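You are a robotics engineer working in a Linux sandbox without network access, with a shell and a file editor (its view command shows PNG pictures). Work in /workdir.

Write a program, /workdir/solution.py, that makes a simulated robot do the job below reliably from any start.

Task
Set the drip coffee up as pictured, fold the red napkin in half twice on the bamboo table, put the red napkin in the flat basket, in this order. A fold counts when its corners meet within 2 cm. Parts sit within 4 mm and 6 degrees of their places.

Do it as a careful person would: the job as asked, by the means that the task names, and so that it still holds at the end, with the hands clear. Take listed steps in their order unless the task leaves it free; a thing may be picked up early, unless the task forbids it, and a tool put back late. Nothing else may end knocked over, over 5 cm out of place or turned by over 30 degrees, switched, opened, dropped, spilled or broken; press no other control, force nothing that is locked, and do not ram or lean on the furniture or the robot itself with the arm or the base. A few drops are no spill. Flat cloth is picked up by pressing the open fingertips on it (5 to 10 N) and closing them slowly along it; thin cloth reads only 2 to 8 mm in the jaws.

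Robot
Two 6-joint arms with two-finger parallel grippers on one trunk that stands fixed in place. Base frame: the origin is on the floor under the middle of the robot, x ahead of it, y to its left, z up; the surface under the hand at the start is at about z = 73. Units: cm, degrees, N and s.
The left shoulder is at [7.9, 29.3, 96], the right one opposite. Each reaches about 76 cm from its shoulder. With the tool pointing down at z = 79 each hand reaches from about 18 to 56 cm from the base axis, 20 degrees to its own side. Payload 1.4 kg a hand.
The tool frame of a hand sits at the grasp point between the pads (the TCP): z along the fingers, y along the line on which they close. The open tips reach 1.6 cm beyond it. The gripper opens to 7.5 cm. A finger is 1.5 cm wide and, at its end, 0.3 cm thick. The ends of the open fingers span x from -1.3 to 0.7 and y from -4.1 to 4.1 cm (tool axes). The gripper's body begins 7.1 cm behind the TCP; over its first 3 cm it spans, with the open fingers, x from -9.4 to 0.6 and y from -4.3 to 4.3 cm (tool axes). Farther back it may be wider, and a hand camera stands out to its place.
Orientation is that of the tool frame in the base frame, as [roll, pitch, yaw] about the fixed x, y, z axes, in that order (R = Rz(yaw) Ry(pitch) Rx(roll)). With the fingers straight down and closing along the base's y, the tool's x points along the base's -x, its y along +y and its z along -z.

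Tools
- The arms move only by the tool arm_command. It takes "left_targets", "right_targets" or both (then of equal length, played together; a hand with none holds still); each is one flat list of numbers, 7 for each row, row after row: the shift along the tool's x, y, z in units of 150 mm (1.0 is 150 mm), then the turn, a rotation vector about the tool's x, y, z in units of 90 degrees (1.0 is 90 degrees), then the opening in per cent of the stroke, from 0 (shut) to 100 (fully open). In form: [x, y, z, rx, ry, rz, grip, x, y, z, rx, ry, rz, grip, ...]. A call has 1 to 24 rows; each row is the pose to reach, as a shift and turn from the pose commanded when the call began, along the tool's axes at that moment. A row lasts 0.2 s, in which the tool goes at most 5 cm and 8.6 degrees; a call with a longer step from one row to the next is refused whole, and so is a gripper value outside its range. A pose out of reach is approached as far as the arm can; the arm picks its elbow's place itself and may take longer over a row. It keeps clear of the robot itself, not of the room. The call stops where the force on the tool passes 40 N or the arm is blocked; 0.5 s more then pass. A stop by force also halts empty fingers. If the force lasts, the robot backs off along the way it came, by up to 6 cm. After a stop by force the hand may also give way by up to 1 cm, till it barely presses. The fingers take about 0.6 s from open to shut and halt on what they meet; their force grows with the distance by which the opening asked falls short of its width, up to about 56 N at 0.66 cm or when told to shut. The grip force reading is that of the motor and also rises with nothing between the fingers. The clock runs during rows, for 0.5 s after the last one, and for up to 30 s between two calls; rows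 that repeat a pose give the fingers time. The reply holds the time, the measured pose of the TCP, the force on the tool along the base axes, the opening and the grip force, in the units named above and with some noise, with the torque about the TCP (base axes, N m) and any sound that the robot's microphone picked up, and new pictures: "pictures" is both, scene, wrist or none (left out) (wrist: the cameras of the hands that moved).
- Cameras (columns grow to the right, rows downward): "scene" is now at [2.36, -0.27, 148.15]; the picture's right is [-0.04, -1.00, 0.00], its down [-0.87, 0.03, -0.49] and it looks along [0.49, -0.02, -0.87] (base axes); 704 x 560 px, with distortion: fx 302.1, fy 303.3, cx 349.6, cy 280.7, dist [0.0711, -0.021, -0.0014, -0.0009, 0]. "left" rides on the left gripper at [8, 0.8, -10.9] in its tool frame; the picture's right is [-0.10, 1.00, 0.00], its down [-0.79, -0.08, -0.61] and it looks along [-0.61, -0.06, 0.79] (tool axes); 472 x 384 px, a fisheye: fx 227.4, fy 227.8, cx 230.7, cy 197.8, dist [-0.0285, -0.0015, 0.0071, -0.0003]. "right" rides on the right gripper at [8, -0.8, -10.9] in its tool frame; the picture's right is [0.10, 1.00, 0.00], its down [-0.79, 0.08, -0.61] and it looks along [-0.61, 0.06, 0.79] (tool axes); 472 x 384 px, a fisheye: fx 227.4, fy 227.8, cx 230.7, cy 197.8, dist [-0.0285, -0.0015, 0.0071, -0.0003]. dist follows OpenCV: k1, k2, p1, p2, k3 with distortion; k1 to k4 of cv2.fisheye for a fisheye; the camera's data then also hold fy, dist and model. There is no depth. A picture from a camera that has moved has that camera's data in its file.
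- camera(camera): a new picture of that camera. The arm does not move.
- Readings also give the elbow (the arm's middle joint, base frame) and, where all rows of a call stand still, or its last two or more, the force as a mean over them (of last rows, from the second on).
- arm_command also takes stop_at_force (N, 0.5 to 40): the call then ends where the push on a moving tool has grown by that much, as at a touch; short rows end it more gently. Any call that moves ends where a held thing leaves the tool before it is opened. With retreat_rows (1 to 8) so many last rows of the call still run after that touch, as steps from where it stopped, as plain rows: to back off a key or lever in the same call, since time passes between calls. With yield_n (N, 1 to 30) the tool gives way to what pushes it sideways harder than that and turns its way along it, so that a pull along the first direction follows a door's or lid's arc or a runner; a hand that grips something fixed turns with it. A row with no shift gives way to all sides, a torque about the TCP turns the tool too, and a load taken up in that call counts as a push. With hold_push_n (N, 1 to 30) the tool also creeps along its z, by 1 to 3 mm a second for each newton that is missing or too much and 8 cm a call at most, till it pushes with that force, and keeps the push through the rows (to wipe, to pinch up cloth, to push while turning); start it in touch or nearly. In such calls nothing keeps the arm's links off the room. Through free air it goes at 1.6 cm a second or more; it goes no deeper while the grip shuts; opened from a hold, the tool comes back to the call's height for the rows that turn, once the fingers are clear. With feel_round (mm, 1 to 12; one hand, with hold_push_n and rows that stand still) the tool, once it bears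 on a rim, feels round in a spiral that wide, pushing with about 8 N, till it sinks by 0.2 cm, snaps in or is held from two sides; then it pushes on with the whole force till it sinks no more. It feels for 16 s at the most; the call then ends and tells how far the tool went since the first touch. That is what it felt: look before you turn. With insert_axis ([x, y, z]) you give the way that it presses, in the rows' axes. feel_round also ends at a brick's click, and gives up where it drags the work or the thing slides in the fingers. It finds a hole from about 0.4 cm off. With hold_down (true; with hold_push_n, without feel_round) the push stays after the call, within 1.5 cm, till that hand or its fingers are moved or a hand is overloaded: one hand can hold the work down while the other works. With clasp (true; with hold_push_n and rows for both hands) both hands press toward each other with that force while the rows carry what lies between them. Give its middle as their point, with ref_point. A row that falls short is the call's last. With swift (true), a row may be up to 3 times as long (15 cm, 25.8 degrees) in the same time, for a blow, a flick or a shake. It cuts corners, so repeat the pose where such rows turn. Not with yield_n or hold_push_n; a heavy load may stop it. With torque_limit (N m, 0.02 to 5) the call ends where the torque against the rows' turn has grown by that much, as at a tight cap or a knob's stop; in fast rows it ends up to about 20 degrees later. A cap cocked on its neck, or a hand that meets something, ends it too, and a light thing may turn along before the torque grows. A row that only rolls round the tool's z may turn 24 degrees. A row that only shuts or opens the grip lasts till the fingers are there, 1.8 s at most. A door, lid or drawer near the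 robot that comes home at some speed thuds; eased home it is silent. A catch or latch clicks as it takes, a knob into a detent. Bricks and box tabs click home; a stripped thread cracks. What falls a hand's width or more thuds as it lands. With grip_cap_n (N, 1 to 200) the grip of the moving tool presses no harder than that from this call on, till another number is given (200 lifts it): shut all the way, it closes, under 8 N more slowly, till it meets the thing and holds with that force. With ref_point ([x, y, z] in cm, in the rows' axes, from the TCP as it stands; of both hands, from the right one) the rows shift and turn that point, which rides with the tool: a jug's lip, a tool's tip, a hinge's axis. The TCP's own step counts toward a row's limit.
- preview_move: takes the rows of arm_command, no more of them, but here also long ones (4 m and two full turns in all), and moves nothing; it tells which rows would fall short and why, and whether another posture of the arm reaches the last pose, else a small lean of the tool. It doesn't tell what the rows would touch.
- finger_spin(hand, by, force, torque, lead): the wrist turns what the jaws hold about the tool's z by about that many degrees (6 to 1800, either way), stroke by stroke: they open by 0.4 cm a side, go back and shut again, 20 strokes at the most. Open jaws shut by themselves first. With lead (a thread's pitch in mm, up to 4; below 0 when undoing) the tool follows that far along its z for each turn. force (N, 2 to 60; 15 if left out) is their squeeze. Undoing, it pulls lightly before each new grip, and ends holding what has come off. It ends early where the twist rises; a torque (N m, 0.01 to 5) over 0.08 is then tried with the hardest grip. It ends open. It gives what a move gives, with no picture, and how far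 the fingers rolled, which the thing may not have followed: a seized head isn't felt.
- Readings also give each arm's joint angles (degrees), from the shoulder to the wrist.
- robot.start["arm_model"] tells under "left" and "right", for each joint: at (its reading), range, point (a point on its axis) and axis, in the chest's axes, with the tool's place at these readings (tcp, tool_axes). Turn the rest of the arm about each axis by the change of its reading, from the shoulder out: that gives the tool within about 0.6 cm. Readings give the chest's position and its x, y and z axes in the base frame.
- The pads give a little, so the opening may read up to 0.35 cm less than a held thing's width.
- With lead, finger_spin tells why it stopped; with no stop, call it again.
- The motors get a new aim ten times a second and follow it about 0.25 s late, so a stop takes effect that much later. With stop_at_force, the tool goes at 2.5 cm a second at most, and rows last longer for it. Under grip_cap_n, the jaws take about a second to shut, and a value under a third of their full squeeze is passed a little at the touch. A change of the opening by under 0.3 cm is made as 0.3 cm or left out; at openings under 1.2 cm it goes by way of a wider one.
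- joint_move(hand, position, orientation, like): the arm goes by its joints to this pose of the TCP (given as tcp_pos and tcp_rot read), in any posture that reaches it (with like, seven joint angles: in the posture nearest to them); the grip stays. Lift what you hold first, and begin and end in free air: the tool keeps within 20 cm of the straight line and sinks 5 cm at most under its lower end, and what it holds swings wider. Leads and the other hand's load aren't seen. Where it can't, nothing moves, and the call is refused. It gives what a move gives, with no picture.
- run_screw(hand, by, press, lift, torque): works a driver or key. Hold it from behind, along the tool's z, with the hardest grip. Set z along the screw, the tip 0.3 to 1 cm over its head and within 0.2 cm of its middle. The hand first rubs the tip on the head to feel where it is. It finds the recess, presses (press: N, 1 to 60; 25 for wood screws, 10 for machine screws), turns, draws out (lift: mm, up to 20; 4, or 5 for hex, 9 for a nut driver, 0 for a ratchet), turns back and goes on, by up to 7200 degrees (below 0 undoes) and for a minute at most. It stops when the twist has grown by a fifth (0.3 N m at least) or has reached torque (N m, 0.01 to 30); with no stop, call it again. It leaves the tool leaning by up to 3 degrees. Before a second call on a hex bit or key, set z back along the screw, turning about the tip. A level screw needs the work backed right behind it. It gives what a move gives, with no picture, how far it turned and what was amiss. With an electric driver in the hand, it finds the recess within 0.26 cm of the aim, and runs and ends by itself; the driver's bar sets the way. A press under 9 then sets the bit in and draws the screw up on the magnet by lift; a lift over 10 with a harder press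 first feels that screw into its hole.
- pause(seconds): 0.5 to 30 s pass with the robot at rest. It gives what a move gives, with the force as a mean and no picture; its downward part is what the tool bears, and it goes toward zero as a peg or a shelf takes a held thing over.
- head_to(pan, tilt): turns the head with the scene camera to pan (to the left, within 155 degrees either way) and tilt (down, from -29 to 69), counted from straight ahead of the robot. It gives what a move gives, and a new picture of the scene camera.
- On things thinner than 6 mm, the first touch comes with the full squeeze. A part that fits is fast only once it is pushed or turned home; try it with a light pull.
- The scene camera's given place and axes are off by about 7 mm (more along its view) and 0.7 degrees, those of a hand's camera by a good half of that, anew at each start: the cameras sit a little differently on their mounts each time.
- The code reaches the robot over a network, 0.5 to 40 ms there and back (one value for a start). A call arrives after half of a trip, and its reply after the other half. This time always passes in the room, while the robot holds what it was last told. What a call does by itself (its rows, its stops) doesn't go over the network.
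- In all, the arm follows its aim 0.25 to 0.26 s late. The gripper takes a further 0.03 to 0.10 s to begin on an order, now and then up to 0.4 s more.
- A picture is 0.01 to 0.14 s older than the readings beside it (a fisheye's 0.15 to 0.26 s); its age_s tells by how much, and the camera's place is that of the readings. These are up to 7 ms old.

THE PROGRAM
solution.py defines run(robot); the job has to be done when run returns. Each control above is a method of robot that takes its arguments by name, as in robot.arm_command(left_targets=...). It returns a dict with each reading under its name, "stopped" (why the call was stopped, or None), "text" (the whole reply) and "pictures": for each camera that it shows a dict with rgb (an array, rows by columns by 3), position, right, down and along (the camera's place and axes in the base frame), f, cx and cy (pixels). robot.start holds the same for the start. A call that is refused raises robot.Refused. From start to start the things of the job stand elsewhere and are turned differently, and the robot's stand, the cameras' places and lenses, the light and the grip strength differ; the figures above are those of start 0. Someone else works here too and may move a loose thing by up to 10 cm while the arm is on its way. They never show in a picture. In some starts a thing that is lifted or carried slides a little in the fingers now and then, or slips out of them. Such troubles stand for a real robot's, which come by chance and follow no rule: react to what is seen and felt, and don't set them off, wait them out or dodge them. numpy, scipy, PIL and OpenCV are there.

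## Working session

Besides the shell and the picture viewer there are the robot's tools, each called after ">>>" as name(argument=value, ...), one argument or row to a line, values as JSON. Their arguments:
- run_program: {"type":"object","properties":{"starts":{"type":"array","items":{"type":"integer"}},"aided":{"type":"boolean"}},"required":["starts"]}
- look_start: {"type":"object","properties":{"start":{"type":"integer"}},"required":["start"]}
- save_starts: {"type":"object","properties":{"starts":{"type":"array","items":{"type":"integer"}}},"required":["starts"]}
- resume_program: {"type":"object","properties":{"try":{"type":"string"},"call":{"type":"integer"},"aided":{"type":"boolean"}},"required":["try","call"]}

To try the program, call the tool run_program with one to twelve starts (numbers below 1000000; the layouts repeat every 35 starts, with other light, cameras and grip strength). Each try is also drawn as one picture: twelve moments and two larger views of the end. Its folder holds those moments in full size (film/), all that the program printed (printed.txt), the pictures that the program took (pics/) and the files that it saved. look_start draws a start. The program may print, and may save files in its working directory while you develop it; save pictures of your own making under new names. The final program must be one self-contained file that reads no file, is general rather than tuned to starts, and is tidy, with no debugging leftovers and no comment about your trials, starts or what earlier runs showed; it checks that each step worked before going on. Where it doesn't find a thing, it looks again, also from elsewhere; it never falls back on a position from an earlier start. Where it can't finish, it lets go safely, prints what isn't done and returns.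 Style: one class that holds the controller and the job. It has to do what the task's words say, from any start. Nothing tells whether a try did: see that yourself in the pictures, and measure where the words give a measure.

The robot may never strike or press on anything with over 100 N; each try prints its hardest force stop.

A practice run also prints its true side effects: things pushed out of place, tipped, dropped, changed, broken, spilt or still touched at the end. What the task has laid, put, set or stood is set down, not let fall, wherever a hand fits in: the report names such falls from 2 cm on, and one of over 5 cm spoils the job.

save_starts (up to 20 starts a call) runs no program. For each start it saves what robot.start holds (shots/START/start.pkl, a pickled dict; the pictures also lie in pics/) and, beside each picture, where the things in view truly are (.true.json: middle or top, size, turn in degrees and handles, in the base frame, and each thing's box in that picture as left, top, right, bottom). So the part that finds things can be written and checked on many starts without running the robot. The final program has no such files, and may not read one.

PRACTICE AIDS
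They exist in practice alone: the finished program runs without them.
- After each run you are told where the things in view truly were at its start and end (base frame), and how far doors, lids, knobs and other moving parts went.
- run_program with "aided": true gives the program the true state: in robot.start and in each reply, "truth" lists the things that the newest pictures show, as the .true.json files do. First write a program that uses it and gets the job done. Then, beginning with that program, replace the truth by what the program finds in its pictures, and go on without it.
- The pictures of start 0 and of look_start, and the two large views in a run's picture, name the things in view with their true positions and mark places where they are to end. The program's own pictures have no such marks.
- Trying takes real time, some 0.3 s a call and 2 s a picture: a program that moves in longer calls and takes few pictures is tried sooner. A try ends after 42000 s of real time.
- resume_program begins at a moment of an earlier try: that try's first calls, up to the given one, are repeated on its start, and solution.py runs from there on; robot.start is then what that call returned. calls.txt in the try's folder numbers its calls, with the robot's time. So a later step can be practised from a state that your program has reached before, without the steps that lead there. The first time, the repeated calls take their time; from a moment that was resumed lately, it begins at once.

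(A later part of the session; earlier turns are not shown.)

```bash
cd /workdir; cat src/10_geom.py src/45_cloth.py src/40_plan.py
```

```text
"""Sets up the drip coffee, folds the red napkin twice and lays it in the flat basket.

The arms' readings are off by degrees, so one Kalman filter holds the errors of the arms and the
cameras together with the poses of the things. Each picture updates it by fitting the things' edges.
Units are cm and degrees; a pose is a 4 x 4 matrix.
"""
import contextlib
import itertools

import cv2
import numpy as np
from numpy.linalg import norm
from scipy.optimize import least_squares

TABLE = 73.0
SIDE = {'left': -1, 'right': 1}
JOINT_LOW = np.array([-148, -88, 14, -88, 2, -118])
JOINT_HIGH = np.array([173, 118, 175, 88, 178, 118])
STROKE = 7.5
TIP = 1.6


# ---------------------------------------------------------------- poses and the arm's kinematics

def turn(axis, angle):
    c, s = np.cos(np.radians(angle)), np.sin(np.radians(angle))
    i, j = (axis + 1) % 3, (axis + 2) % 3
    pose = np.eye(4)
    pose[i, i], pose[i, j], pose[j, i], pose[j, j] = c, -s, s, c
    return pose


def shift(x=0.0, y=0.0, z=0.0):
    pose = np.eye(4)
    pose[:3, 3] = x, y, z
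    return pose


def invert(pose):
    back = np.eye(4)
    back[:3, :3] = pose[:3, :3].T
    back[:3, 3] = -pose[:3, 3] @ pose[:3, :3]
    return back


def carry(pose, points):
    return np.asarray(points) @ pose[:3, :3].T + pose[:3, 3]


def twist(vector):
    """The pose for a shift and a rotation vector."""
    pose = shift(*vector[:3])
    pose[:3, :3] = cv2.Rodrigues(np.radians(np.asarray(vector[3:], float)))[0]
    return pose


def untwist(pose):
    axis = np.array([pose[2, 1] - pose[1, 2], pose[0, 2] - pose[2, 0], pose[1, 0] - pose[0, 1]]) / 2
    sine = max(norm(axis), 1e-12)
    angle = np.degrees(np.arctan2(sine, (np.trace(pose) - 2) / 2))
    return np.concatenate([pose[:3, 3], axis * angle / sine])


def blend(start, end, share):
    return start @ twist(untwist(invert(start) @ end) * share)


def heading(vector):
    return np.degrees(np.arctan2(vector[1], vector[0]))


def tool_pose(point, yaw, lean=0.0):
    """Fingers down, then leaning so that they point toward the heading yaw."""
    return shift(*point) @ turn(2, yaw) @ turn(1, 180 - lean)


FLANGE_TO_TOOL = shift(16.63, 0, -4.4) @ turn(1, 90)


def links(hand, q):
    """The poses of the arm's six joints and of the tool."""
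    s = SIDE[hand]
    steps = [shift(6, -30 * s, 96) @ turn(2, s * q[0]), shift(2) @ turn(1, q[1]),
             shift(z=26.4) @ turn(1, q[2] - 90), shift(24.5, 0, 6) @ turn(1, q[3]),
             shift(7.4) @ turn(2, s * (90 - q[4])), turn(0, s * q[5]), FLANGE_TO_TOOL]
    return list(itertools.accumulate(steps, np.matmul))


def joints(hand, pose):
    """The joint angles for a tool pose; out of reach, the elbow is straight."""
    s = SIDE[hand]
    wrist = shift(-6, 30 * s, -96) @ pose @ invert(FLANGE_TO_TOOL)
    swing = heading(wrist[:2, 3])
    wrist = turn(2, -swing) @ wrist
    yaw, pitch = np.degrees(np.arcsin(np.clip(wrist[1, 0], -1, 1))), heading([wrist[0, 0], -wrist[2, 0]])
    roll = heading((turn(2, -yaw) @ turn(1, -pitch) @ wrist)[1:3, 1])
    out, _, up = wrist[:3, 3] - [2, 0, 0] - 7.4 * turn(1, pitch)[:3, 0]
    upper, fore = 26.4, np.hypot(24.5, 6)
    bend = np.arccos(np.clip((out ** 2 + up ** 2 - upper ** 2 - fore ** 2) / (2 * upper * fore), -1, 1))
    shoulder = heading([up, out]) - heading([upper + fore * np.cos(bend), fore * np.sin(bend)])
    elbow = np.degrees(bend) + heading([24.5, 6])
    return np.array([s * swing, shoulder, elbow, pitch - shoulder - elbow + 90, 90 - s * yaw, s * roll])


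# The robot keeps balls of these radii round its wrist, gripper, fingers and camera clear of itself.
GUARD = np.array([6.5, 8.5, 8.8, 7, 4.4])
# An arm's shape as balls: the link that each rides on, its place there and its radius.
ARM_BALLS = np.array([[1, 0, 0, 22, 6.5], [2, 2, 0, 5, 7.5], [2, 11, 0, 6, 5.5], [2, 19, 0, 6, 5.3],
                      [3, 1, 0, 0.5, 5.2], [4, 0, 0, 6, 4.3], [4, 0, 0, 0, 4], [6, -4.4, 0, -15, 3.8],
                      [6, -2, 0, -1.5, 2.2], *([6, x, y, -7.5, 2.8] for x in (-2, -7) for y in (-3.5, 0, 3.5)),
                      [6, 9, 0, -12.4, 2.4], [6, 4, 0, -13, 1.5]])


def room_between(poses):
    """How far the two arms keep apart."""
    on, places, radii = ARM_BALLS[:, 0].astype(int), ARM_BALLS[:, 1:4], ARM_BALLS[:, 4]
    chains = (np.array(links(hand, joints(hand, poses[hand])))[on, :3] for hand in SIDE)
    left, right = (np.einsum('nij,nj->ni', chain[..., :3], places) + chain[..., 3] for chain in chains)
    return (norm(left[:, None] - right, axis=2) - radii[:, None] - radii).min()


def body_room(hand, q):
    """How far the wrist and the hand keep from the robot's own cross beam and shoulder post."""
    chain = links(hand, q)
    points = np.vstack([chain[3][:3, 3], chain[4][:3, 3], carry(chain[6], [[-4.4, 0, -9], [-2, 0, -3], [7, 0, -11]])])
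    beam = norm(np.maximum(abs(points - [0, 0, 83.2]) - [15, 42.5, 0.45], 0), axis=1)
    post = np.hypot(norm(points[:, :2] - [6, -30 * SIDE[hand]], axis=1) - 4, np.maximum(abs(points[:, 2] - 92) - 7, 0))
    return (np.minimum(beam, post) - GUARD).min()


def leeway(hand, pose):
    """Degrees to the nearest joint limit; the last of the elbow's stretch and the robot's body count as limits."""
    q = joints(hand, pose)
    return min((q - JOINT_LOW).min(), (JOINT_HIGH - q).min(), (q[2] - 26) / 2, 2 * body_room(hand, q) - 2)


def joint_loads(hand, q):
    """The torques (N m) of the arm's own weight."""
    chain = links(hand, q)
    spots = [link[:3, 3] for link in chain]
    masses = [(1, 1.5, (spots[1] + spots[2]) / 2), (2, 1.0, (spots[2] + spots[3]) / 2),
              (3, 0.5, (spots[3] + spots[4]) / 2), (5, 0.9, carry(chain[6], [-3, 0, -9]))]
    s = SIDE[hand]
    loads = []
    for i, (axis, sign) in enumerate([(2, s), (1, 1), (1, 1), (1, 1), (2, -s), (0, s)]):
        lever = sum(kg * (middle - spots[i]) for link, kg, middle in masses if link >= i)
        loads.append(sign * chain[i][:3, axis] @ np.cross(lever, [0, 0, -0.0981]))
    return np.array(loads)


def derive(function, x, used, step=0.01):
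    """A function's value and its Jacobian, which is worked out in the used columns only."""
    value = function(x)
    slope = np.zeros((len(value), len(x)))
    for i in used:
        moved = x.copy()
        moved[i] += step
        slope[:, i] = (function(moved) - value) / step
    return value, slope


# ---------------------------------------------------------------- how the hands hold cloth

SQUARE = 30.3
CHECK = 1.94  # the period of the napkin's pattern
PINCH_FORCE, SLIDE_FORCE = 8, 6
# A pinch of so many layers: the opening, the extra share of the push that the inner finger bears, how much
# lower the outer one sweeps, and the share of the closing by which the hand follows.
PINCHES = {1: (5.0, 0.2, 0.0, 0.45), 2: (5.0, 0.0, 0.2, 0.45), 4: (4.0, 0.1, 0.45, 0.6)}
# The second fold's way down: how far the hands are along and up, how long the lower half then is if the corners
# are going to meet, and by how much they overshoot for each centimetre that it is shorter.
LANDING = [(-7, 7, 0, 0), (-2.8, 6, 0, 0), (-1.3, 3.4, 15.35, 0.7), (0, 1.6, 15.65, 0.5)]


def strains(hand, pose, gap, poses):
    """What speaks against a pose: joint limits, reach and nearby things."""
    farther = shift(*2.5 * outward(hand, pose[:3, 3])) @ pose
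    short = norm((links(hand, joints(hand, farther))[-1] - farther)[:3, 3])
    rising, parts = [shift(z=z) @ pose for z in (0, 2, 4, 6)], {name: poses[name] for name in STACKING}
    room = min(clearance([pose], gap, poses, ('table', 'basket')), clearance(rising, gap, parts) - 0.5)
    return np.array([max(6 - leeway(hand, pose), 0) / 2.2 + 2 * short, 1.7 * max(1.5 - room, 0)])


def ease(aims, poses, guesses=None, level=(), fixed=None, gap=0.0, upright=10, onward=(0, 0, 0)):
    """For each hand's spot and yaw, the tool's pose with the least swing, lean and roll that reach it with ease.

    Also returns these tilts. The hands in level keep both fingertips equally high, and fixed holds the pose
    of a hand that stays where it is.
    """
    def unpack(values):
        tilts = {hand: tilt * [1, 1, hand not in level] for hand, tilt in zip(aims, values.reshape(-1, 3))}
        tools = {hand: tips_pose(spot, yaw + tilts[hand][0], *tilts[hand][1:]) for hand, (spot, yaw) in aims.items()}
        return tools, tilts

    def faults(values):
        tools, tilts = unpack(values)
        both = {**(fixed or {}), **tools}
        parts = [[1.7 * max(margin - room_between(both), 0) if len(both) > 1 else 0]]
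        for hand, tilt in tilts.items():
            parts += [(tilt - [0, upright, 0]) / ([15, 10, 1] if hand in level else [30, 40, 30]),
                      strains(hand, shift(*onward) @ tools[hand], gap, poses)]
        return np.concatenate(parts)

    margin = 1.8 + 0.15 * max(np.ptp([spot for spot, _ in aims.values()], axis=0).max() - 14, 0)
    starts = [np.ravel([(guesses or {}).get(hand, (0, upright, 0)) for hand in aims]), np.tile([0, 30, 0], len(aims))]
    fits = [least_squares(faults, start + 0.1, x_scale=10, ftol=0.01, max_nfev=15) for start in starts]
    return unpack(min(fits, key=lambda fit: fit.cost).x)


def gathering(pose, way, start, gap, step, follow):
    """The pose and gap of a hand that has gone from one gap to another on cloth that lies toward way.

    It follows by a share of the change, so that the inner finger stays, and rolls to keep the outer one a step lower.
    """
    pivot = shift(*carry(pose, TIPS) + way * gap / 2) @ turn(2, heading(way))
    roll = np.degrees(step / max(start + 0.3, 1.5) - step / max(gap + 0.3, 1.5))
    return shift(*way * (start - gap) * follow) @ pivot @ turn(1, roll) @ invert(pivot) @ pose, gap


def flat_frame(point, yaw):
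    return shift(*point[:2], TABLE) @ turn(2, yaw)


def line_aims(frame, x, z, width, facings):
    """Each hand's spot and yaw for holding the ends of a line, x ahead of its frame and z over it."""
    return {hand: (carry(frame, [x, -SIDE[hand] * width / 2, z]), heading(frame[:2, 0]) + 90 * facing)
            for hand, facing in facings.items()}


def strip_site(poses, edge, limit):
    """Where the first fold's open side is laid, no farther left than limit: a frame with x toward the fold.

    The strip points at the robot, keeps off the other things, and lets the hands finish both folds within easy reach.
    """
    area = np.array([[x, y, 0, 2.5] for x in np.linspace(0, 19, 5) for y in np.linspace(-15, 15, 7)])
    sites = []
    for slant, y in itertools.product(range(10, 31, 4), range(-10, 36)):
        site = flat_frame([0, y], slant - 90)
        site = shift(max(np.clip(36, edge + 4.2, edge + 5.5), 27.5) - carry(site, area[:, :3])[:, 0].min()) @ site
        balls = np.column_stack([carry(site, area[:, :3]), area[:, 3]])
        room = min(distance(balls, name, pose) for name, pose in poses.items() if name in RINGS)
        reaches = [norm(carry(site, spot)[:2] - [6, -30 * SIDE[hand]])
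                   for hand, spot in (('left', [4.5, 14, 0]), ('right', [28, 0, 0]), ('right', [3.5, -14, 0]))]
        stretch = np.sum(np.maximum(np.subtract(reaches, [56, 48, 50]), 0) ** 2)
        crowding = 10 * max(-room, 0) + 5 * max(balls[:, 1].max() - limit, 0)
        sites.append((crowding + (stretch + slant) / 10 + abs(y - 10) / 50, len(sites), site))
    return min(sites)[2]


# ---------------------------------------------------------------- room to move

# The coffee in the card's order: each part's support, its height on it, and how deep it dips in.
STACKING = {'tumbler': ('server', BOARD, 0.7), 'phin': ('tumbler', 7.25, 0.55), 'press': ('phin', 1.95, 4.15),
            'lid': ('phin', 5.4, 0.7), 'pot': ('server', BOARD, 0.7), 'tea': ('server', BOARD, 0.7)}
# How each part is held: its width in the jaws and the height of the fingertips on it.
GRIPS = {'tumbler': (5.5, 5.2), 'phin': (5.4, 3.5), 'press': (1.2, 2.7), 'lid': (1.45, 1.8),
         'pot': (4.1, 2.3), 'tea': (4.6, 2.3)}
PAD = np.array([-0.35, 0, 0.9])
TIPS = np.array([0.2, 0, TIP])
GRIP_FORCE = 35
LEANS = range(10, 57, 4)
# Flat things as rounded boxes: corner radius, bottom, top and half the straight lengths.
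SLABS = {'server': [(2.07, 0, RING_TOP, 6.4, 4.7)], 'basket': [(1.5, 0, 2.4, 8.5, 8.5)],
         'napkin': [(0.1, 0, 0.1, 15, 15)], 'card': [(0.1, 0, 31, 5, 28)], 'table': [(0.1, -30, 0, 200, 200)]}
CARD = shift(8.3) @ turn(1, 28) @ shift(5)  # it leans back, close behind the server
HAND_BALLS = np.array([[x, y, -8.2, r] for x, r in ((-0.6, 1.3), (-4.4, 1.3), (-6.4, 1.5), (-8.4, 2.0))
                       for y in (-3.9, -2, 0, 2, 3.9)] + [[-4.4, 0, z, 3.3] for z in (-12, -17, -22)]
                      + [[8.7, 0.8, -12.2, 2.3], [8.7, -0.8, -12.2, 2.3], [5, 0, -13, 1.3], [2, 0, -13, 1.3]])
FINGER_BALLS = np.array([[0.7 - r - share * (2 - 2 * r + 0.86 * (TIP - z)), r, z, r] for share in (0, 0.5, 1)
                         for z, r in ((1.4, 0.2), (0, 0.3), (-1.5, 0.45), (-3, 0.75), (-4.5, 1.1), (-6, 1.3))])


def opening(width):
    return min(width + 2.2, STROKE)


def seat(name, poses):
    support, height, _ = STACKING[name]
    return poses[support] @ shift(*SEATS.get(name, (0, 0))[:2], height)


def supports(name):
    return {STACKING[name][0]} | supports(STACKING[name][0]) if name in STACKING else set()


def grip_pose(name, foot, yaw, lean):
    """The tool's pose for holding a part that stands upright at foot."""
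    pose = tool_pose([0, 0, 0], yaw, lean)
    axis, lowest = carry(pose, PAD), carry(pose, [0.5, 0, TIP])
    return shift(*(foot - [axis[0], axis[1], lowest[2] - GRIPS[name][1]])) @ pose


def tips_pose(spot, yaw, lean, roll=0.0):
    """The tool's pose with its fingertips at a spot; a roll tilts it sideways."""
    return shift(*spot) @ turn(2, yaw) @ turn(0, roll) @ turn(1, 180 - lean) @ shift(*-TIPS)


def distance(balls, name, pose):
    """The least distance of balls (x, y, z, radius in the last axis) from a thing."""
    points = carry(invert(pose), balls[..., :3])
    least = np.inf
    for radius, bottom, top, *straight in BODIES.get(name) or SLABS[name]:
        out = norm(np.maximum(abs(points[..., :2]) - (straight or 0), 0), axis=-1) - radius
        up = np.maximum(points[..., 2] - top, bottom - points[..., 2])
        gap = np.hypot(np.maximum(out, 0), np.maximum(up, 0)) + np.minimum(np.maximum(out, up), 0)
        least = min(least, (gap - balls[..., 3]).min())
    return least


def clearance(tools, gap, poses, spared=(), load=None):
    """The least distance of the hand from the things, over the given tool poses.

    load is a held part's name and pose in the tool. It and the fingers' ends may touch the spared things.
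    """
    fingers = np.vstack([(FINGER_BALLS + [0, gap / 2, 0, 0]) * [1, side, 1, 1] for side in (1, -1)])
    ends, body = fingers[fingers[:, 2] > -2], np.vstack([fingers[fingers[:, 2] <= -2], HAND_BALLS])
    if load:
        rim = [[r * np.cos(a), r * np.sin(a), z] for r, bottom, top in BODIES[load[0]] for z in (bottom, top)
               for a in np.arange(10) * np.pi / 5]
        ends = np.vstack([ends, np.column_stack([carry(load[1], rim), np.zeros(len(rim))])])
    balls = np.vstack([body, ends])
    balls = np.array([np.column_stack([carry(tool, balls[:, :3]), balls[:, 3]]) for tool in tools])
    return min(distance(balls[:, :len(body)] if name in spared else balls, name, pose)
               for name, pose in poses.items() if not (load and name == load[0]))


def outward(hand, point):
    """The level direction from a shoulder to a point."""
    way = np.array([point[0] - 6, point[1] + 30 * SIDE[hand], 0])
    return way / norm(way)


def best_yaw(hand, name, foot, lean, poses, spared, rise):
    """The merit and the yaw of the best way to come down on a part's place by rise."""
    options = [(-np.inf, 0.0)]
    for swing in range(-90, 91, 10):
        yaw = heading(outward(hand, foot)) + swing
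        tools = [shift(z=z) @ grip_pose(name, foot, yaw, lean) for z in (0, rise / 2, rise)]
        slack = min(leeway(hand, tools[0]), leeway(hand, tools[2]))
        if slack > 2:
            room = clearance(tools, opening(GRIPS[name][0]), poses, spared)
            merit = min(room, 1.2) * 2 + min(room, 3) * 0.3 + min(slack, 10) / 8 - abs(swing) / 150
            options.append((merit - 10 * (room < 0.4), yaw))
    return max(options)


def plan_part(name, poses, foot, leans=LEANS):
    """The best merit (over 0 if it can be done), hand, lean and yaws for taking a part and setting it at foot."""
    others = {other: pose for other, pose in poses.items() if other != name}
    plans = []
    for hand, lean in itertools.product(SIDE, leans):
        down, yaw_down = best_yaw(hand, name, foot, lean, others, supports(name), STACKING[name][2] + 1)
        if down > -5:
            up, yaw_up = best_yaw(hand, name, poses[name][:3, 3], lean, others, supports(name), 4)
            plans.append((min(up, down) + 0.2 * max(up, down) - abs(lean) / 50, hand, lean, yaw_up, yaw_down))
    return max(plans, default=(-np.inf, None, 0, 0, 0))


def seating_merit(poses):
    """The merit of the hardest place to come down on, when the parts are set up in their order."""
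    poses, merits = dict(poses), []
    for name in STACKING:
        del poses[name]
        merits.append(max(best_yaw(hand, name, seat(name, poses)[:3, 3], lean, poses, supports(name), 2)[0]
                          for hand, lean in itertools.product(SIDE, LEANS)))
        poses[name] = seat(name, poses)
    return min(merits)


def free_spots(poses, cloth, edge):
    """Spots on the table within easy reach that keep off the things and the cloth, the roomiest first."""
    spots = np.array(list(itertools.product(np.arange(max(edge + 5, 30), 53, 2), range(-40, 10, 2), [TABLE])))
    rooms = [min(norm(cloth - spot, axis=1).min(), distance(np.append(spot, 5), 'server', poses['server']),
                 *(distance(np.append(spot, 0), name, pose) for name, pose in poses.items() if name in RINGS))
             for spot in spots]
    return [spots[i] for i in np.argsort(rooms)[::-1] if rooms[i] > 4.5]


def plan_aside(name, poses, cloth, edge):
    """A free spot for a part, and the hand, lean and yaws for bringing it there."""
    others = {other: pose for other, pose in poses.items() if other != name}
    for foot in free_spots(others, cloth, edge)[:5]:
        merit, *plan = plan_part(name, poses, foot, range(-22, 57, 8))
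        if merit > 0:
            return foot, *plan
    raise RuntimeError(f'there is no room to handle the {name}')


def ring_grip(way, poses):
    """The merit, hand, width and pose in the server's frame of the best grip round a ring for sliding it along way."""
    grips, leans, swings = [(-np.inf,)], range(16, 53, 6), range(-80, 81, 10)
    for (x, y, radius), hand, lean, swing in itertools.product(SEATS.values(), SIDE, leans, swings):
        foot, width = carry(way[0], [x, y, BOARD + 0.1]), 2 * (radius + RING_WALL)
        grip = invert(way[0]) @ tips_pose(foot, heading(outward(hand, foot)) + swing, lean)
        slack = min(leeway(hand, pose @ grip) for pose in way[::2])
        if slack > 3:
            room = clearance([pose @ grip for pose in way], opening(width), poses, ['server'])
            merit = min(room, 1.2) - 0.7 - 10 * (room < 0.7) + min(slack, 10) / 20 - lean / 200
            grips.append((merit, hand, width, grip))
    return max(grips, key=lambda grip: grip[0])


def plan_slide(poses, cloth, wanted):
    """A short way for the empty server to where its seating merit is over wanted, and a grip for it; or None."""
    outline = np.array([[x, y, 1] for x in np.linspace(-6.4, 6.4, 7) for y in np.linspace(-4.7, 4.7, 4)])
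    others, ways = {name: pose for name, pose in poses.items() if name not in ('server', 'table')}, []
    for x, y, angle in itertools.product(range(-8, 1), range(-6, 7, 3), range(-78, 79, 13)):
        way = [shift(x * share, y * share) @ poses['server'] @ turn(2, angle * share) for share in np.linspace(0, 1, 5)]
        balls = np.array([np.column_stack([carry(pose, outline), np.full(len(outline), 2.07)]) for pose in way])
        free = all(distance(balls[1:], *other) > min(1.0, distance(balls[0], *other)) for other in others.items())
        if free and distance(np.column_stack([cloth, np.ones(len(cloth))]), 'server', way[-1]) > 0:
            big, pot, tea = (norm(carry(way[-1], [*ring[:2], 0])[:2] - [6, -30]) for ring in SEATS.values())
            effort = 0.4 * np.hypot(x, y) + abs(angle) / 15 + 3 * (np.hypot(x, y) > 4.5 or abs(angle) > 30)
            ways.append((max(2 * max(pot + 1, tea - 1) - big, 64) + effort, len(ways), way))
    for _, _, way in sorted(ways)[:6]:
        if seating_merit({**poses, 'server': way[-1]}) > wanted:
            merit, *grip = ring_grip(way, poses)
            if merit > 0:
                return way, *grip
    return None


def steps_between(start, end, stride, angle):
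    change = untwist(invert(start) @ end)
    return int(np.ceil(max(norm(change[:3]) / stride, norm(change[3:]) / angle, 1e-6)))


def plan_route(hand, hands, goal, gap, poses, spared=(), load=None):
    """Waypoints that rise, cross and come down, as low as the things allow; and their clearance."""
    def raised(pose, height, back):
        low, out = pose[2, 3], outward(hand, pose[:3, 3])
        pose = shift(*-back * out) @ shift(z=max(height - low, 0)) @ pose
        for _ in range(20):
            q = joints(hand, pose)
            step = (float(body_room(hand, q) < 2.5) - (q[2] < 30)) * out - [0, 0, q[3] > 85 and pose[2, 3] > low + 1]
            if not step.any():
                break
            pose = shift(*step) @ pose
        return pose

    def apart(tools):
        return min(room_between({**hands, hand: tool}) for tool in tools)

    start = hands[hand]
    wanted = min(2.5, clearance([start, goal], gap, poses, spared, load) - 0.1)
    lowest, detours, routes = max(start[2, 3], goal[2, 3]), ((0, 0), (5, 0), (10, 0), (0, 10)), []
    for height, (back, aside) in itertools.product(np.arange(lowest, max(lowest + 5, 103), 2), detours):
        way = [start, raised(start, height, 0), raised(shift(y=-aside * SIDE[hand]) @ goal, height, back), goal]
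        if back or aside:
            way.insert(3, raised(goal, min(height, goal[2, 3] + 4), 0))
        tools = [blend(a, b, share) for a, b in zip(way, way[1:])
                 for share in np.linspace(0, 1, steps_between(a, b, 1.5, 6) + 1)[1:]]
        over = [tool for tool in tools if min(norm((tool - end)[:2, 3]) for end in (start, goal)) > 1.5]
        room = min(clearance(tools, gap, poses, spared, load) - wanted,
                   clearance(over, gap, poses, (), load) - min(wanted, 1.5) if over else 0)
        room += min(0, min(leeway(hand, tool) for tool in tools) - 0.5)
        room += min(0, apart(tools[::2]) - min(2.5, apart([start, goal]) - 0.2))
        routes.append((room, way[1:]))
        if room >= 0:
            break
    room, way = max(routes, key=lambda route: route[0])
    return way, room + wanted
```

```bash
cd /workdir/tmp; python3 o.py 053 F1 pre F2 SW END; cat mc.py; cat o.py
```

```text
1226 ['Done.']
   F1  #105 a  8 0-3  0.7,-0.9, 0.3 | 1-2  0.9,-0.0, 0.1
   pre #116 a  7 0-3  0.7,-0.9, 0.3 | 1-2 -0.7,-0.1, 0.2
   F2  #119 a  6 0-3  0.7,-0.9, 0.3 | 1-2  1.2, 0.6, 0.0
   pre #159 c0  1.0, 0.0, 0.0 | c1  2.6,-0.2, 0.5 | c2  1.9,-1.3, 1.6 MAX 2.8 xy 2.6 mid 1.5
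   F2  #163 c0  1.0, 0.0, 0.0 | c1  2.6,-0.1, 0.6 | c2  2.5,-1.4, 1.3 MAX 3.1 xy 2.9 mid 1.6
   SW  #168 c0  1.0, 0.2, 0.0 | c1  2.5, 0.2, 0.7 | c2  2.3,-0.8, 1.6 MAX 2.9 xy 2.5 mid 1.6
   END #179 c0  1.7, 0.0, 0.0 | c1  2.9, 0.5, 0.8 | c2  1.4, 0.0, 1.2 MAX 3.0 xy 2.9 mid 1.6
1228 ['Done.']
   F1  #107 a  7 0-3  0.6,-1.2, 0.2 | 1-2  0.9,-0.3, 0.1
   pre #118 a  6 0-3  0.5,-1.2, 0.2 | 1-2 -0.1, 0.3, 0.1
   F2  #121 a  5 0-3  0.5,-0.8, 0.1 | 1-2  0.2, 0.1, 0.1
   pre #161 c0  0.3, 0.3, 0.0 | c1  1.0, 1.2, 0.4 | c2 -0.3, 0.1, 0.9 MAX 1.8 xy 1.7 mid 1.1
   F2  #165 c0  0.3, 0.4, 0.0 | c1  1.0, 1.2, 0.3 | c2 -0.4, 0.3, 0.7 MAX 1.7 xy 1.7 mid 1.1
   SW  #170 c0  0.2, 0.4, 0.0 | c1  1.0, 1.2, 0.4 | c2 -0.2, 0.2, 0.7 MAX 1.6 xy 1.6 mid 1.1
   END #181 c0  0.2, 0.4, 0.1 | c1  1.3, 0.4, 0.2 | c2 -1.1, 0.3, 0.4 MAX 2.4 xy 2.4 mid 1.2
1229 ['Done.']
   F1  #131 a  8 0-3  0.5,-1.9, 0.1 | 1-2  1.3,-0.5, 0.1
   pre #142 a  9 0-3  0.8,-2.1, 0.3 | 1-2  0.4, 0.1,-0.4
   F2  #145 a  7 0-3  0.8,-2.0, 0.3 | 1-2  1.1,-0.1, 0.0
   pre #185 c0  1.2,-0.7, 0.0 | c1  1.1, 0.2, 0.2 | c2  0.8, 0.1, 0.3 MAX 1.4 xy 1.4 mid 0.8
   F2  #189 c0  1.3,-0.7, 0.0 | c1  1.2, 0.2, 0.2 | c2  0.9, 0.2, 0.3 MAX 1.5 xy 1.5 mid 0.9
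   SW  #194 c0  1.2,-0.8, 0.0 | c1  1.1, 0.1, 0.1 | c2  0.8, 0.4, 0.2 MAX 1.4 xy 1.4 mid 0.8
   END #205 c0  1.1,-0.9, 0.0 | c1  0.5,-0.2, 0.3 | c2  0.3, 0.1, 0.4 MAX 1.4 xy 1.4 mid 0.9
1232 ['the pot does not go into its place', '                                     ']
   F1  #209 a  6 0-3  0.4,-0.9, 0.1 | 1-2  1.1, 0.1, 0.2
   pre #220 a  7 0-3  0.5,-1.0, 0.1 | 1-2  0.0, 1.0,-0.1
   F2  #223 a  6 0-3  0.6,-1.0, 0.1 | 1-2  0.5, 0.6,-0.3
   pre #259 c0  0.2, 1.6, 0.0 | c1  1.7, 1.8, 0.0 | c2 -0.2, 1.3, 0.7 MAX 2.5 xy 2.5 mid 1.4
1234 ['Done.']
   F1  #134 a 25 0-3  0.2,-5.8, 0.7 | 1-2  1.2,-0.2, 0.1
   pre #148 a 15 0-3  0.2,-5.7, 0.7 | 1-2  1.2, 0.2, 0.3
   F2  #151 a 19 0-3  0.3,-5.6, 0.7 | 1-2  1.1, 0.0, 0.3
   pre #192 c0  0.3,-4.3, 0.2 | c1  0.8,-0.4, 0.1 | c2 -0.7, 0.2, 0.3 MAX 4.6 xy 4.6 mid 3.2
   F2  #196 c0  0.2,-4.4, 0.2 | c1  0.8,-0.4, 0.1 | c2 -0.7, 0.3, 0.2 MAX 4.8 xy 4.8 mid 3.3
   SW  #206 c0 -0.2,-4.3, 0.1 | c1  0.7,-0.3, 0.1 | c2 -0.2, 2.6, 0.0 MAX 6.9 xy 6.9 mid 3.8
   END #217 c0  1.3,-4.2, 0.0 | c1  0.2, 0.2, 0.2 | c2 -1.6, 0.9, 2.9 MAX 6.5 xy 5.9 mid 3.8
1236 ['the tumbler slipped out of the finger', 'not found: server, tumbler', 'not found: server, tumbler', 'not found: tumbler', 'the fingers did not catch the napkin', 'Done.']
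   F1  #66 a  8 0-3  0.6,-1.1, 0.0 | 1-2  1.5, 0.0, 0.1
   pre #77 a  7 0-3  0.7, 0.1, 0.0 | 1-2  0.3, 1.0, 0.0
   F2  #80 a  6 0-3  0.7, 0.1, 0.0 | 1-2  0.2, 0.8,-0.2
   pre #120 c0  0.2, 1.0, 0.0 | c1 -0.5, 1.7, 0.6 | c2 -0.8, 1.4, 0.8 MAX 1.9 xy 1.8 mid 1.1
   F2  #124 c0  0.3, 1.0, 0.0 | c1 -0.4, 1.7, 0.6 | c2 -0.7, 1.4, 0.8 MAX 1.9 xy 1.8 mid 1.1
   SW  #129 c0  0.3, 1.0, 0.0 | c1 -0.2, 1.8, 0.8 | c2 -1.0, 1.5, 1.3 MAX 2.2 xy 1.8 mid 1.2
   END #145 c0  0.1, 1.1, 0.0 | c1 -0.5, 1.8, 0.6 | c2 -1.3, 1.4, 1.0 MAX 2.2 xy 1.9 mid 1.2
   SW  #150 c0  0.6, 0.7, 0.1 | c1 -0.4, 2.1, 0.5 | c2 -1.3, 2.0, 1.0 MAX 2.6 xy 2.4 mid 1.4
   END #161 c0  0.6, 0.8, 0.6 | c1  1.2, 0.8, 1.1 | c2 -0.6,-1.0, 1.1 MAX 2.5 xy 2.5 mid 1.5
1238 ['the tea slipped out of the fingers', 'not found: tea', 'not found: tea', 'not found: tea', '                                     ']
   F1  #168 a  8 0-3  0.2,-1.4, 0.6 | 1-2  0.9,-0.9, 0.1
   pre #179 a  7 0-3  0.5,-1.5, 0.5 | 1-2 -0.3,-0.8, 0.3
   F2  #182 a  7 0-3  0.5,-1.3, 0.3 | 1-2  0.2,-0.5, 0.2
   pre #193 a  7 0-3  0.5,-1.2, 0.3 | 1-2 -0.1,-0.5, 0.4
   F2  #196 a  6 0-3  0.5,-1.1, 0.3 | 1-2  0.2,-0.3, 0.1
   pre #230 c0  0.5, 1.0, 0.0 | c1  1.6, 0.8, 0.0 | c2  0.6, 0.8, 0.7 MAX 1.8 xy 1.8 mid 1.0
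   F2  #234 c0  0.6, 0.9, 0.0 | c1  1.7, 0.7, 0.0 | c2  0.8, 0.7, 0.7 MAX 1.9 xy 1.9 mid 1.0
1242 ['Done.']
   F1  #111 a  7 0-3  0.3,-2.3, 0.1 | 1-2  1.1,-1.0, 0.1
   pre #122 a  8 0-3  0.5,-2.3, 0.2 | 1-2  0.6,-0.9, 0.7
   F2  #125 a  8 0-3  0.3,-2.3, 0.2 | 1-2  0.5,-0.9, 0.3
   pre #163 c0  0.0,-0.6, 0.0 | c1  0.5,-1.9, 0.1 | c2 -0.4,-0.6, 0.1 MAX 2.0 xy 2.0 mid 1.2
   F2  #167 c0  0.0,-0.4, 0.1 | c1  0.4,-1.7, 0.1 | c2 -0.4,-0.2, 0.1 MAX 1.7 xy 1.7 mid 1.2
   SW  #172 c0  0.0,-0.5, 0.1 | c1  0.3,-1.2, 0.3 | c2 -0.5, 0.3, 0.0 MAX 1.7 xy 1.7 mid 0.9
   END #183 c0  0.0,-0.4, 0.1 | c1  0.0,-0.9, 0.6 | c2 -2.2, 0.9, 0.0 MAX 2.9 xy 2.8 mid 1.9
1245 ['                                     ']
   F1  #172 a  9 0-3 -0.2,-1.0, 0.1 | 1-2  0.6,-0.7, 0.2
   pre #183 a  8 0-3 -0.1,-1.1, 0.1 | 1-2  0.6,-0.9, 0.1
   F2  #186 a  7 0-3 -0.0,-1.1, 0.1 | 1-2  0.3,-0.6, 0.7
   pre #226 c0  0.3, 0.2, 0.0 | c1  0.9,-0.2, 0.6 | c2 -5.2, 0.7, 0.3 MAX 6.2 xy 6.2 mid 4.2
   F2  #230 c0  0.3, 0.3, 0.0 | c1  0.9,-0.1, 0.6 | c2 -5.2, 0.7, 1.3 MAX 6.2 xy 6.1 mid 4.3
   SW  #235 c0  0.3, 0.3, 0.0 | c1  0.9,-0.2, 0.7 | c2 -5.2, 1.0, 1.3 MAX 6.2 xy 6.2 mid 4.3
1246 ['Done.']
   F1  #114 a  8 0-3  0.8,-0.9, 0.3 | 1-2  1.3, 0.3, 0.0
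   pre #125 a  6 0-3  1.0,-1.1, 0.4 | 1-2  0.1, 0.3, 0.3
   F2  #128 a  6 0-3  1.1,-1.1, 0.4 | 1-2  0.2, 0.5,-0.1
   pre #139 a  5 0-3  1.0,-1.1, 0.4 | 1-2  0.2, 0.6,-0.3
   F2  #142 a  4 0-3  1.0,-1.2, 0.4 | 1-2  0.4, 0.4,-0.1
   pre #176 c0  0.2, 1.3, 0.0 | c1  0.6, 0.9, 1.0 | c2 -1.7, 2.5, 0.0 MAX 3.0 xy 3.0 mid 2.0
   F2  #180 c0  0.2, 1.3, 0.0 | c1  1.0, 0.9, 1.0 | c2 -1.8, 2.6, 0.0 MAX 3.5 xy 3.3 mid 2.2
   SW  #185 c0 -0.1, 1.3, 0.0 | c1  0.9, 1.0, 1.0 | c2 -1.9, 1.8, 0.0 MAX 3.1 xy 2.9 mid 1.8
   END #196 c0 -0.1, 1.3, 0.0 | c1  1.1, 0.9, 1.0 | c2 -2.4, 1.8, 0.0 MAX 3.7 xy 3.6 mid 2.2
1255 ['Done.']
   F1  #109 a  8 0-3 -0.2,-2.1, 0.0 | 1-2  0.8,-1.4, 0.1
   pre #120 a  9 0-3  0.1,-2.0, 0.2 | 1-2 -0.1,-1.2,-0.7
   F2  #123 a 10 0-3  0.1,-1.9, 0.3 | 1-2  0.2,-1.0,-0.2
   pre #163 c0  0.1,-0.5, 0.0 | c1 -0.6,-0.3, 1.2 | c2 -1.0, 0.4, 0.8 MAX 1.6 xy 1.4 mid 0.8
   F2  #167 c0  0.1,-0.5, 0.0 | c1 -0.6,-0.3, 1.3 | c2 -1.0, 0.5, 0.6 MAX 1.6 xy 1.5 mid 0.9
   SW  #172 c0  0.0,-0.4, 0.1 | c1 -0.8,-0.1, 1.3 | c2 -1.3, 1.1, 0.5 MAX 2.0 xy 2.0 mid 1.2
   END #183 c0  0.2,-0.3, 0.0 | c1 -0.8,-0.3, 1.2 | c2 -2.9, 0.7, 0.3 MAX 3.3 xy 3.3 mid 2.1
1258 ['the phin has been moved', 'Done.']
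   F1  #112 a  8 0-3 -0.0,-0.9, 0.1 | 1-2  0.6,-0.8, 0.2
   pre #123 a  8 0-3  0.2,-0.9, 0.1 | 1-2 -0.3,-0.8, 1.3
   F2  #126 a  8 0-3  0.2,-0.9, 0.1 | 1-2  0.4,-0.4, 0.5
   pre #137 a  7 0-3  0.2,-0.8, 0.1 | 1-2 -0.1,-0.5, 1.0
   F2  #140 a  7 0-3  0.2,-0.8, 0.1 | 1-2  0.3,-0.2, 0.5
   pre #174 c0  0.1, 0.8, 0.0 | c1  0.6, 0.7, 0.2 | c2 -0.2, 0.5, 0.6 MAX 1.0 xy 0.9 mid 0.6
   F2  #178 c0  0.2, 0.8, 0.0 | c1  0.7, 0.7, 0.2 | c2 -0.1, 0.6, 0.6 MAX 1.0 xy 1.0 mid 0.6
   SW  #183 c0  0.2, 0.8, 0.0 | c1  0.7, 0.6, 0.3 | c2 -0.1, 0.7, 0.5 MAX 1.0 xy 0.9 mid 0.6
   END #194 c0  0.3, 0.9, 0.0 | c1 -0.0, 0.7, 0.3 | c2 -0.9, 0.9, 0.4 MAX 1.3 xy 1.3 mid 0.8
import numpy as np
r=np.random.default_rng(0);N=20000;G=r.normal(size=(20,N))
def sim(ds,de,dv=0,carry=1,su=.76,sv=.64,T=0):
    c0=np.stack([.42+ds+.4*G[0],.4-.8*ds+.6*G[1]-.3*G[0],0*G[0]],1)
    d=np.stack([.9+T-ds+.55*G[2]-.25*G[0],-.2+1.1*ds+.65*G[3]+.45*G[0],0*G[0]],1)
    e=np.stack([.15+de+su*G[4],dv+sv*G[5],0*G[0]],1)+c0/2
    c1=e+d/2;c2=e-d/2;c1[:,2]=np.maximum(.5+.35*G[6]-.3*G[4],0);c2[:,2]=np.maximum(.65+.35*G[7]-.1*G[4],0)
    A=np.stack([c0,c1,c2,0*c0],1);B=A.copy()
    B[:,0,0]+=-.1+.3*G[8];B[:,1,0]+=-.35+.25*G[8]+.3*G[9];B[:,2,0]+=-.35+.25*G[8]+.3*G[9]+carry*(-.7+.55*G[10]);B[:,1,1]+=-.15+.4*G[11];B[:,2,1]+=.3*G[11]+.45*carry*G[12]
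    def ms(A):
        D=np.linalg.norm(A[:,:,None]-A[:,None],axis=3)
        return D.max((1,2))<2,np.max([D[:,0,3],D[:,1,2],D[:,0,1],D[:,2,3]],0)<2,np.linalg.norm(A-A.mean(1,keepdims=True),axis=2).max(1)<2
    a,b=ms(A),ms(B);return ' '.join('%s F2 %.2f END %.2f both %.2f |'%(n,x.mean(),y.mean(),(x&y).mean()) for n,x,y in zip(('all','ring','mid'),a,b))
for ds in(0,.3,.6,.9):
    for de in(0,.3): print(ds,de,sim(ds,de))
print('no carry diff',sim(.3,.1,carry=0));print('half',sim(.3,.2,carry=.5));print('su .4',sim(.4,.3,su=.4));print('sv .3',sim(.4,.3,sv=.3));print('T-.6',sim(.1,.3,T=-.6));print('all',sim(.1,.1,T=-.6,carry=0,su=.4,sv=.3))
# o.py RUN: napkin offsets per phase, from out.txt alone
import re,glob,sys,numpy as np
from numpy.linalg import norm
np.set_printoptions(precision=1,suppress=True,linewidth=200)
def parse(d):
    R=[];pend=[];last=''
    for l in open(d+'/out.txt'):
        if l.startswith('    NAP'):
            v=[float(x) for x in re.findall(r'-?\d+\.?\d*(?:e-?\d+)?',l[7:])];cam=l.split()[2]
            e=dict(i=int(v[0]),cam=cam,C=np.reshape(v[1:13],(4,3)),open=v[13] if len(v)>13 else 1,where='survey',last=last);R.append(e)
            if cam!='s': pend.append(e)
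        elif l[0]=='#':
            w=l.split()[3]
            for e in pend: e['where']=w;e['t']=l.split()[1]
            pend=[];last=next((n for n in('first_fold','second_fold','swivel','draw_into_basket') if n in w),last)
    return R
def phases(R):
    S=[]
    for e in R:
        w=e['where'];tag=None
        if e['open']>.9: continue
        if e['cam']=='s': tag={'first_fold':'F1','second_fold':'F2','swivel':'SW','draw_into_basket':'END'}.get(e['last'])
        elif 'second_fold' in w: tag='opn'+e['cam'] if w.endswith('open_toward') else 'pre' if w.endswith('smooth>touch') else 'pin'+e['cam'] if w.endswith('pinch>rise') else None
        elif 'basket' in w: tag='cap' if w.endswith('pinch>rise') else 'cal' if w.endswith('basket>lead') else None
        if not tag: continue
        if S and S[-1][0]==tag: S.pop()
        S.append((tag,e))
    return S
def rot(a): c,s=np.cos(np.radians(a)),np.sin(np.radians(a));return np.array([[c,-s,0],[s,c,0],[0,0,1]])
def hd(v): return np.degrees(np.arctan2(v[1],v[0]))
def show(d,tags=()):
    o=open(d+'/out.txt').read();print(d.split('start')[-1],[l[3:40] for l in o.split('\n') if l[:2]=='>>'][:8]);a=0;out=[]
    for tag,e in phases(parse(d)):
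        C=e['C'];one=norm(C[0]-C[1])>20
        if one: a=hd(C[3]-C[2])
        b=a if one or tag in('F2','pre','opnl','opnr') else a+85 if tag in('SW','cap') else 90
        if tag in('SW','cap'): b=90
        D=(C-C[3])@rot(b);f=lambda v:'%4.1f,%4.1f,%4.1f'%tuple(v);out.append((tag,one,D))
        if tags and tag not in tags: continue
        if one: print('   %-4s#%d a%3.0f 0-3 %s | 1-2 %s'%(tag,e['i'],a,f(D[0]),f(D[1]-D[2])))
        else: print('   %-4s#%d c0 %s | c1 %s | c2 %s MAX %.1f xy %.1f mid %.1f'%(tag,e['i'],f(D[0]),f(D[1]),f(D[2]),norm(C[:,None]-C,axis=2).max(),norm(C[:,None,:2]-C[:,:2],axis=2).max(),norm(C-C.mean(0),axis=1).max()))
    return out
if __name__=='__main__':
    for d in sorted(glob.glob('/workdir/runs/'+sys.argv[1]+'*')): show(d,sys.argv[2:])
```

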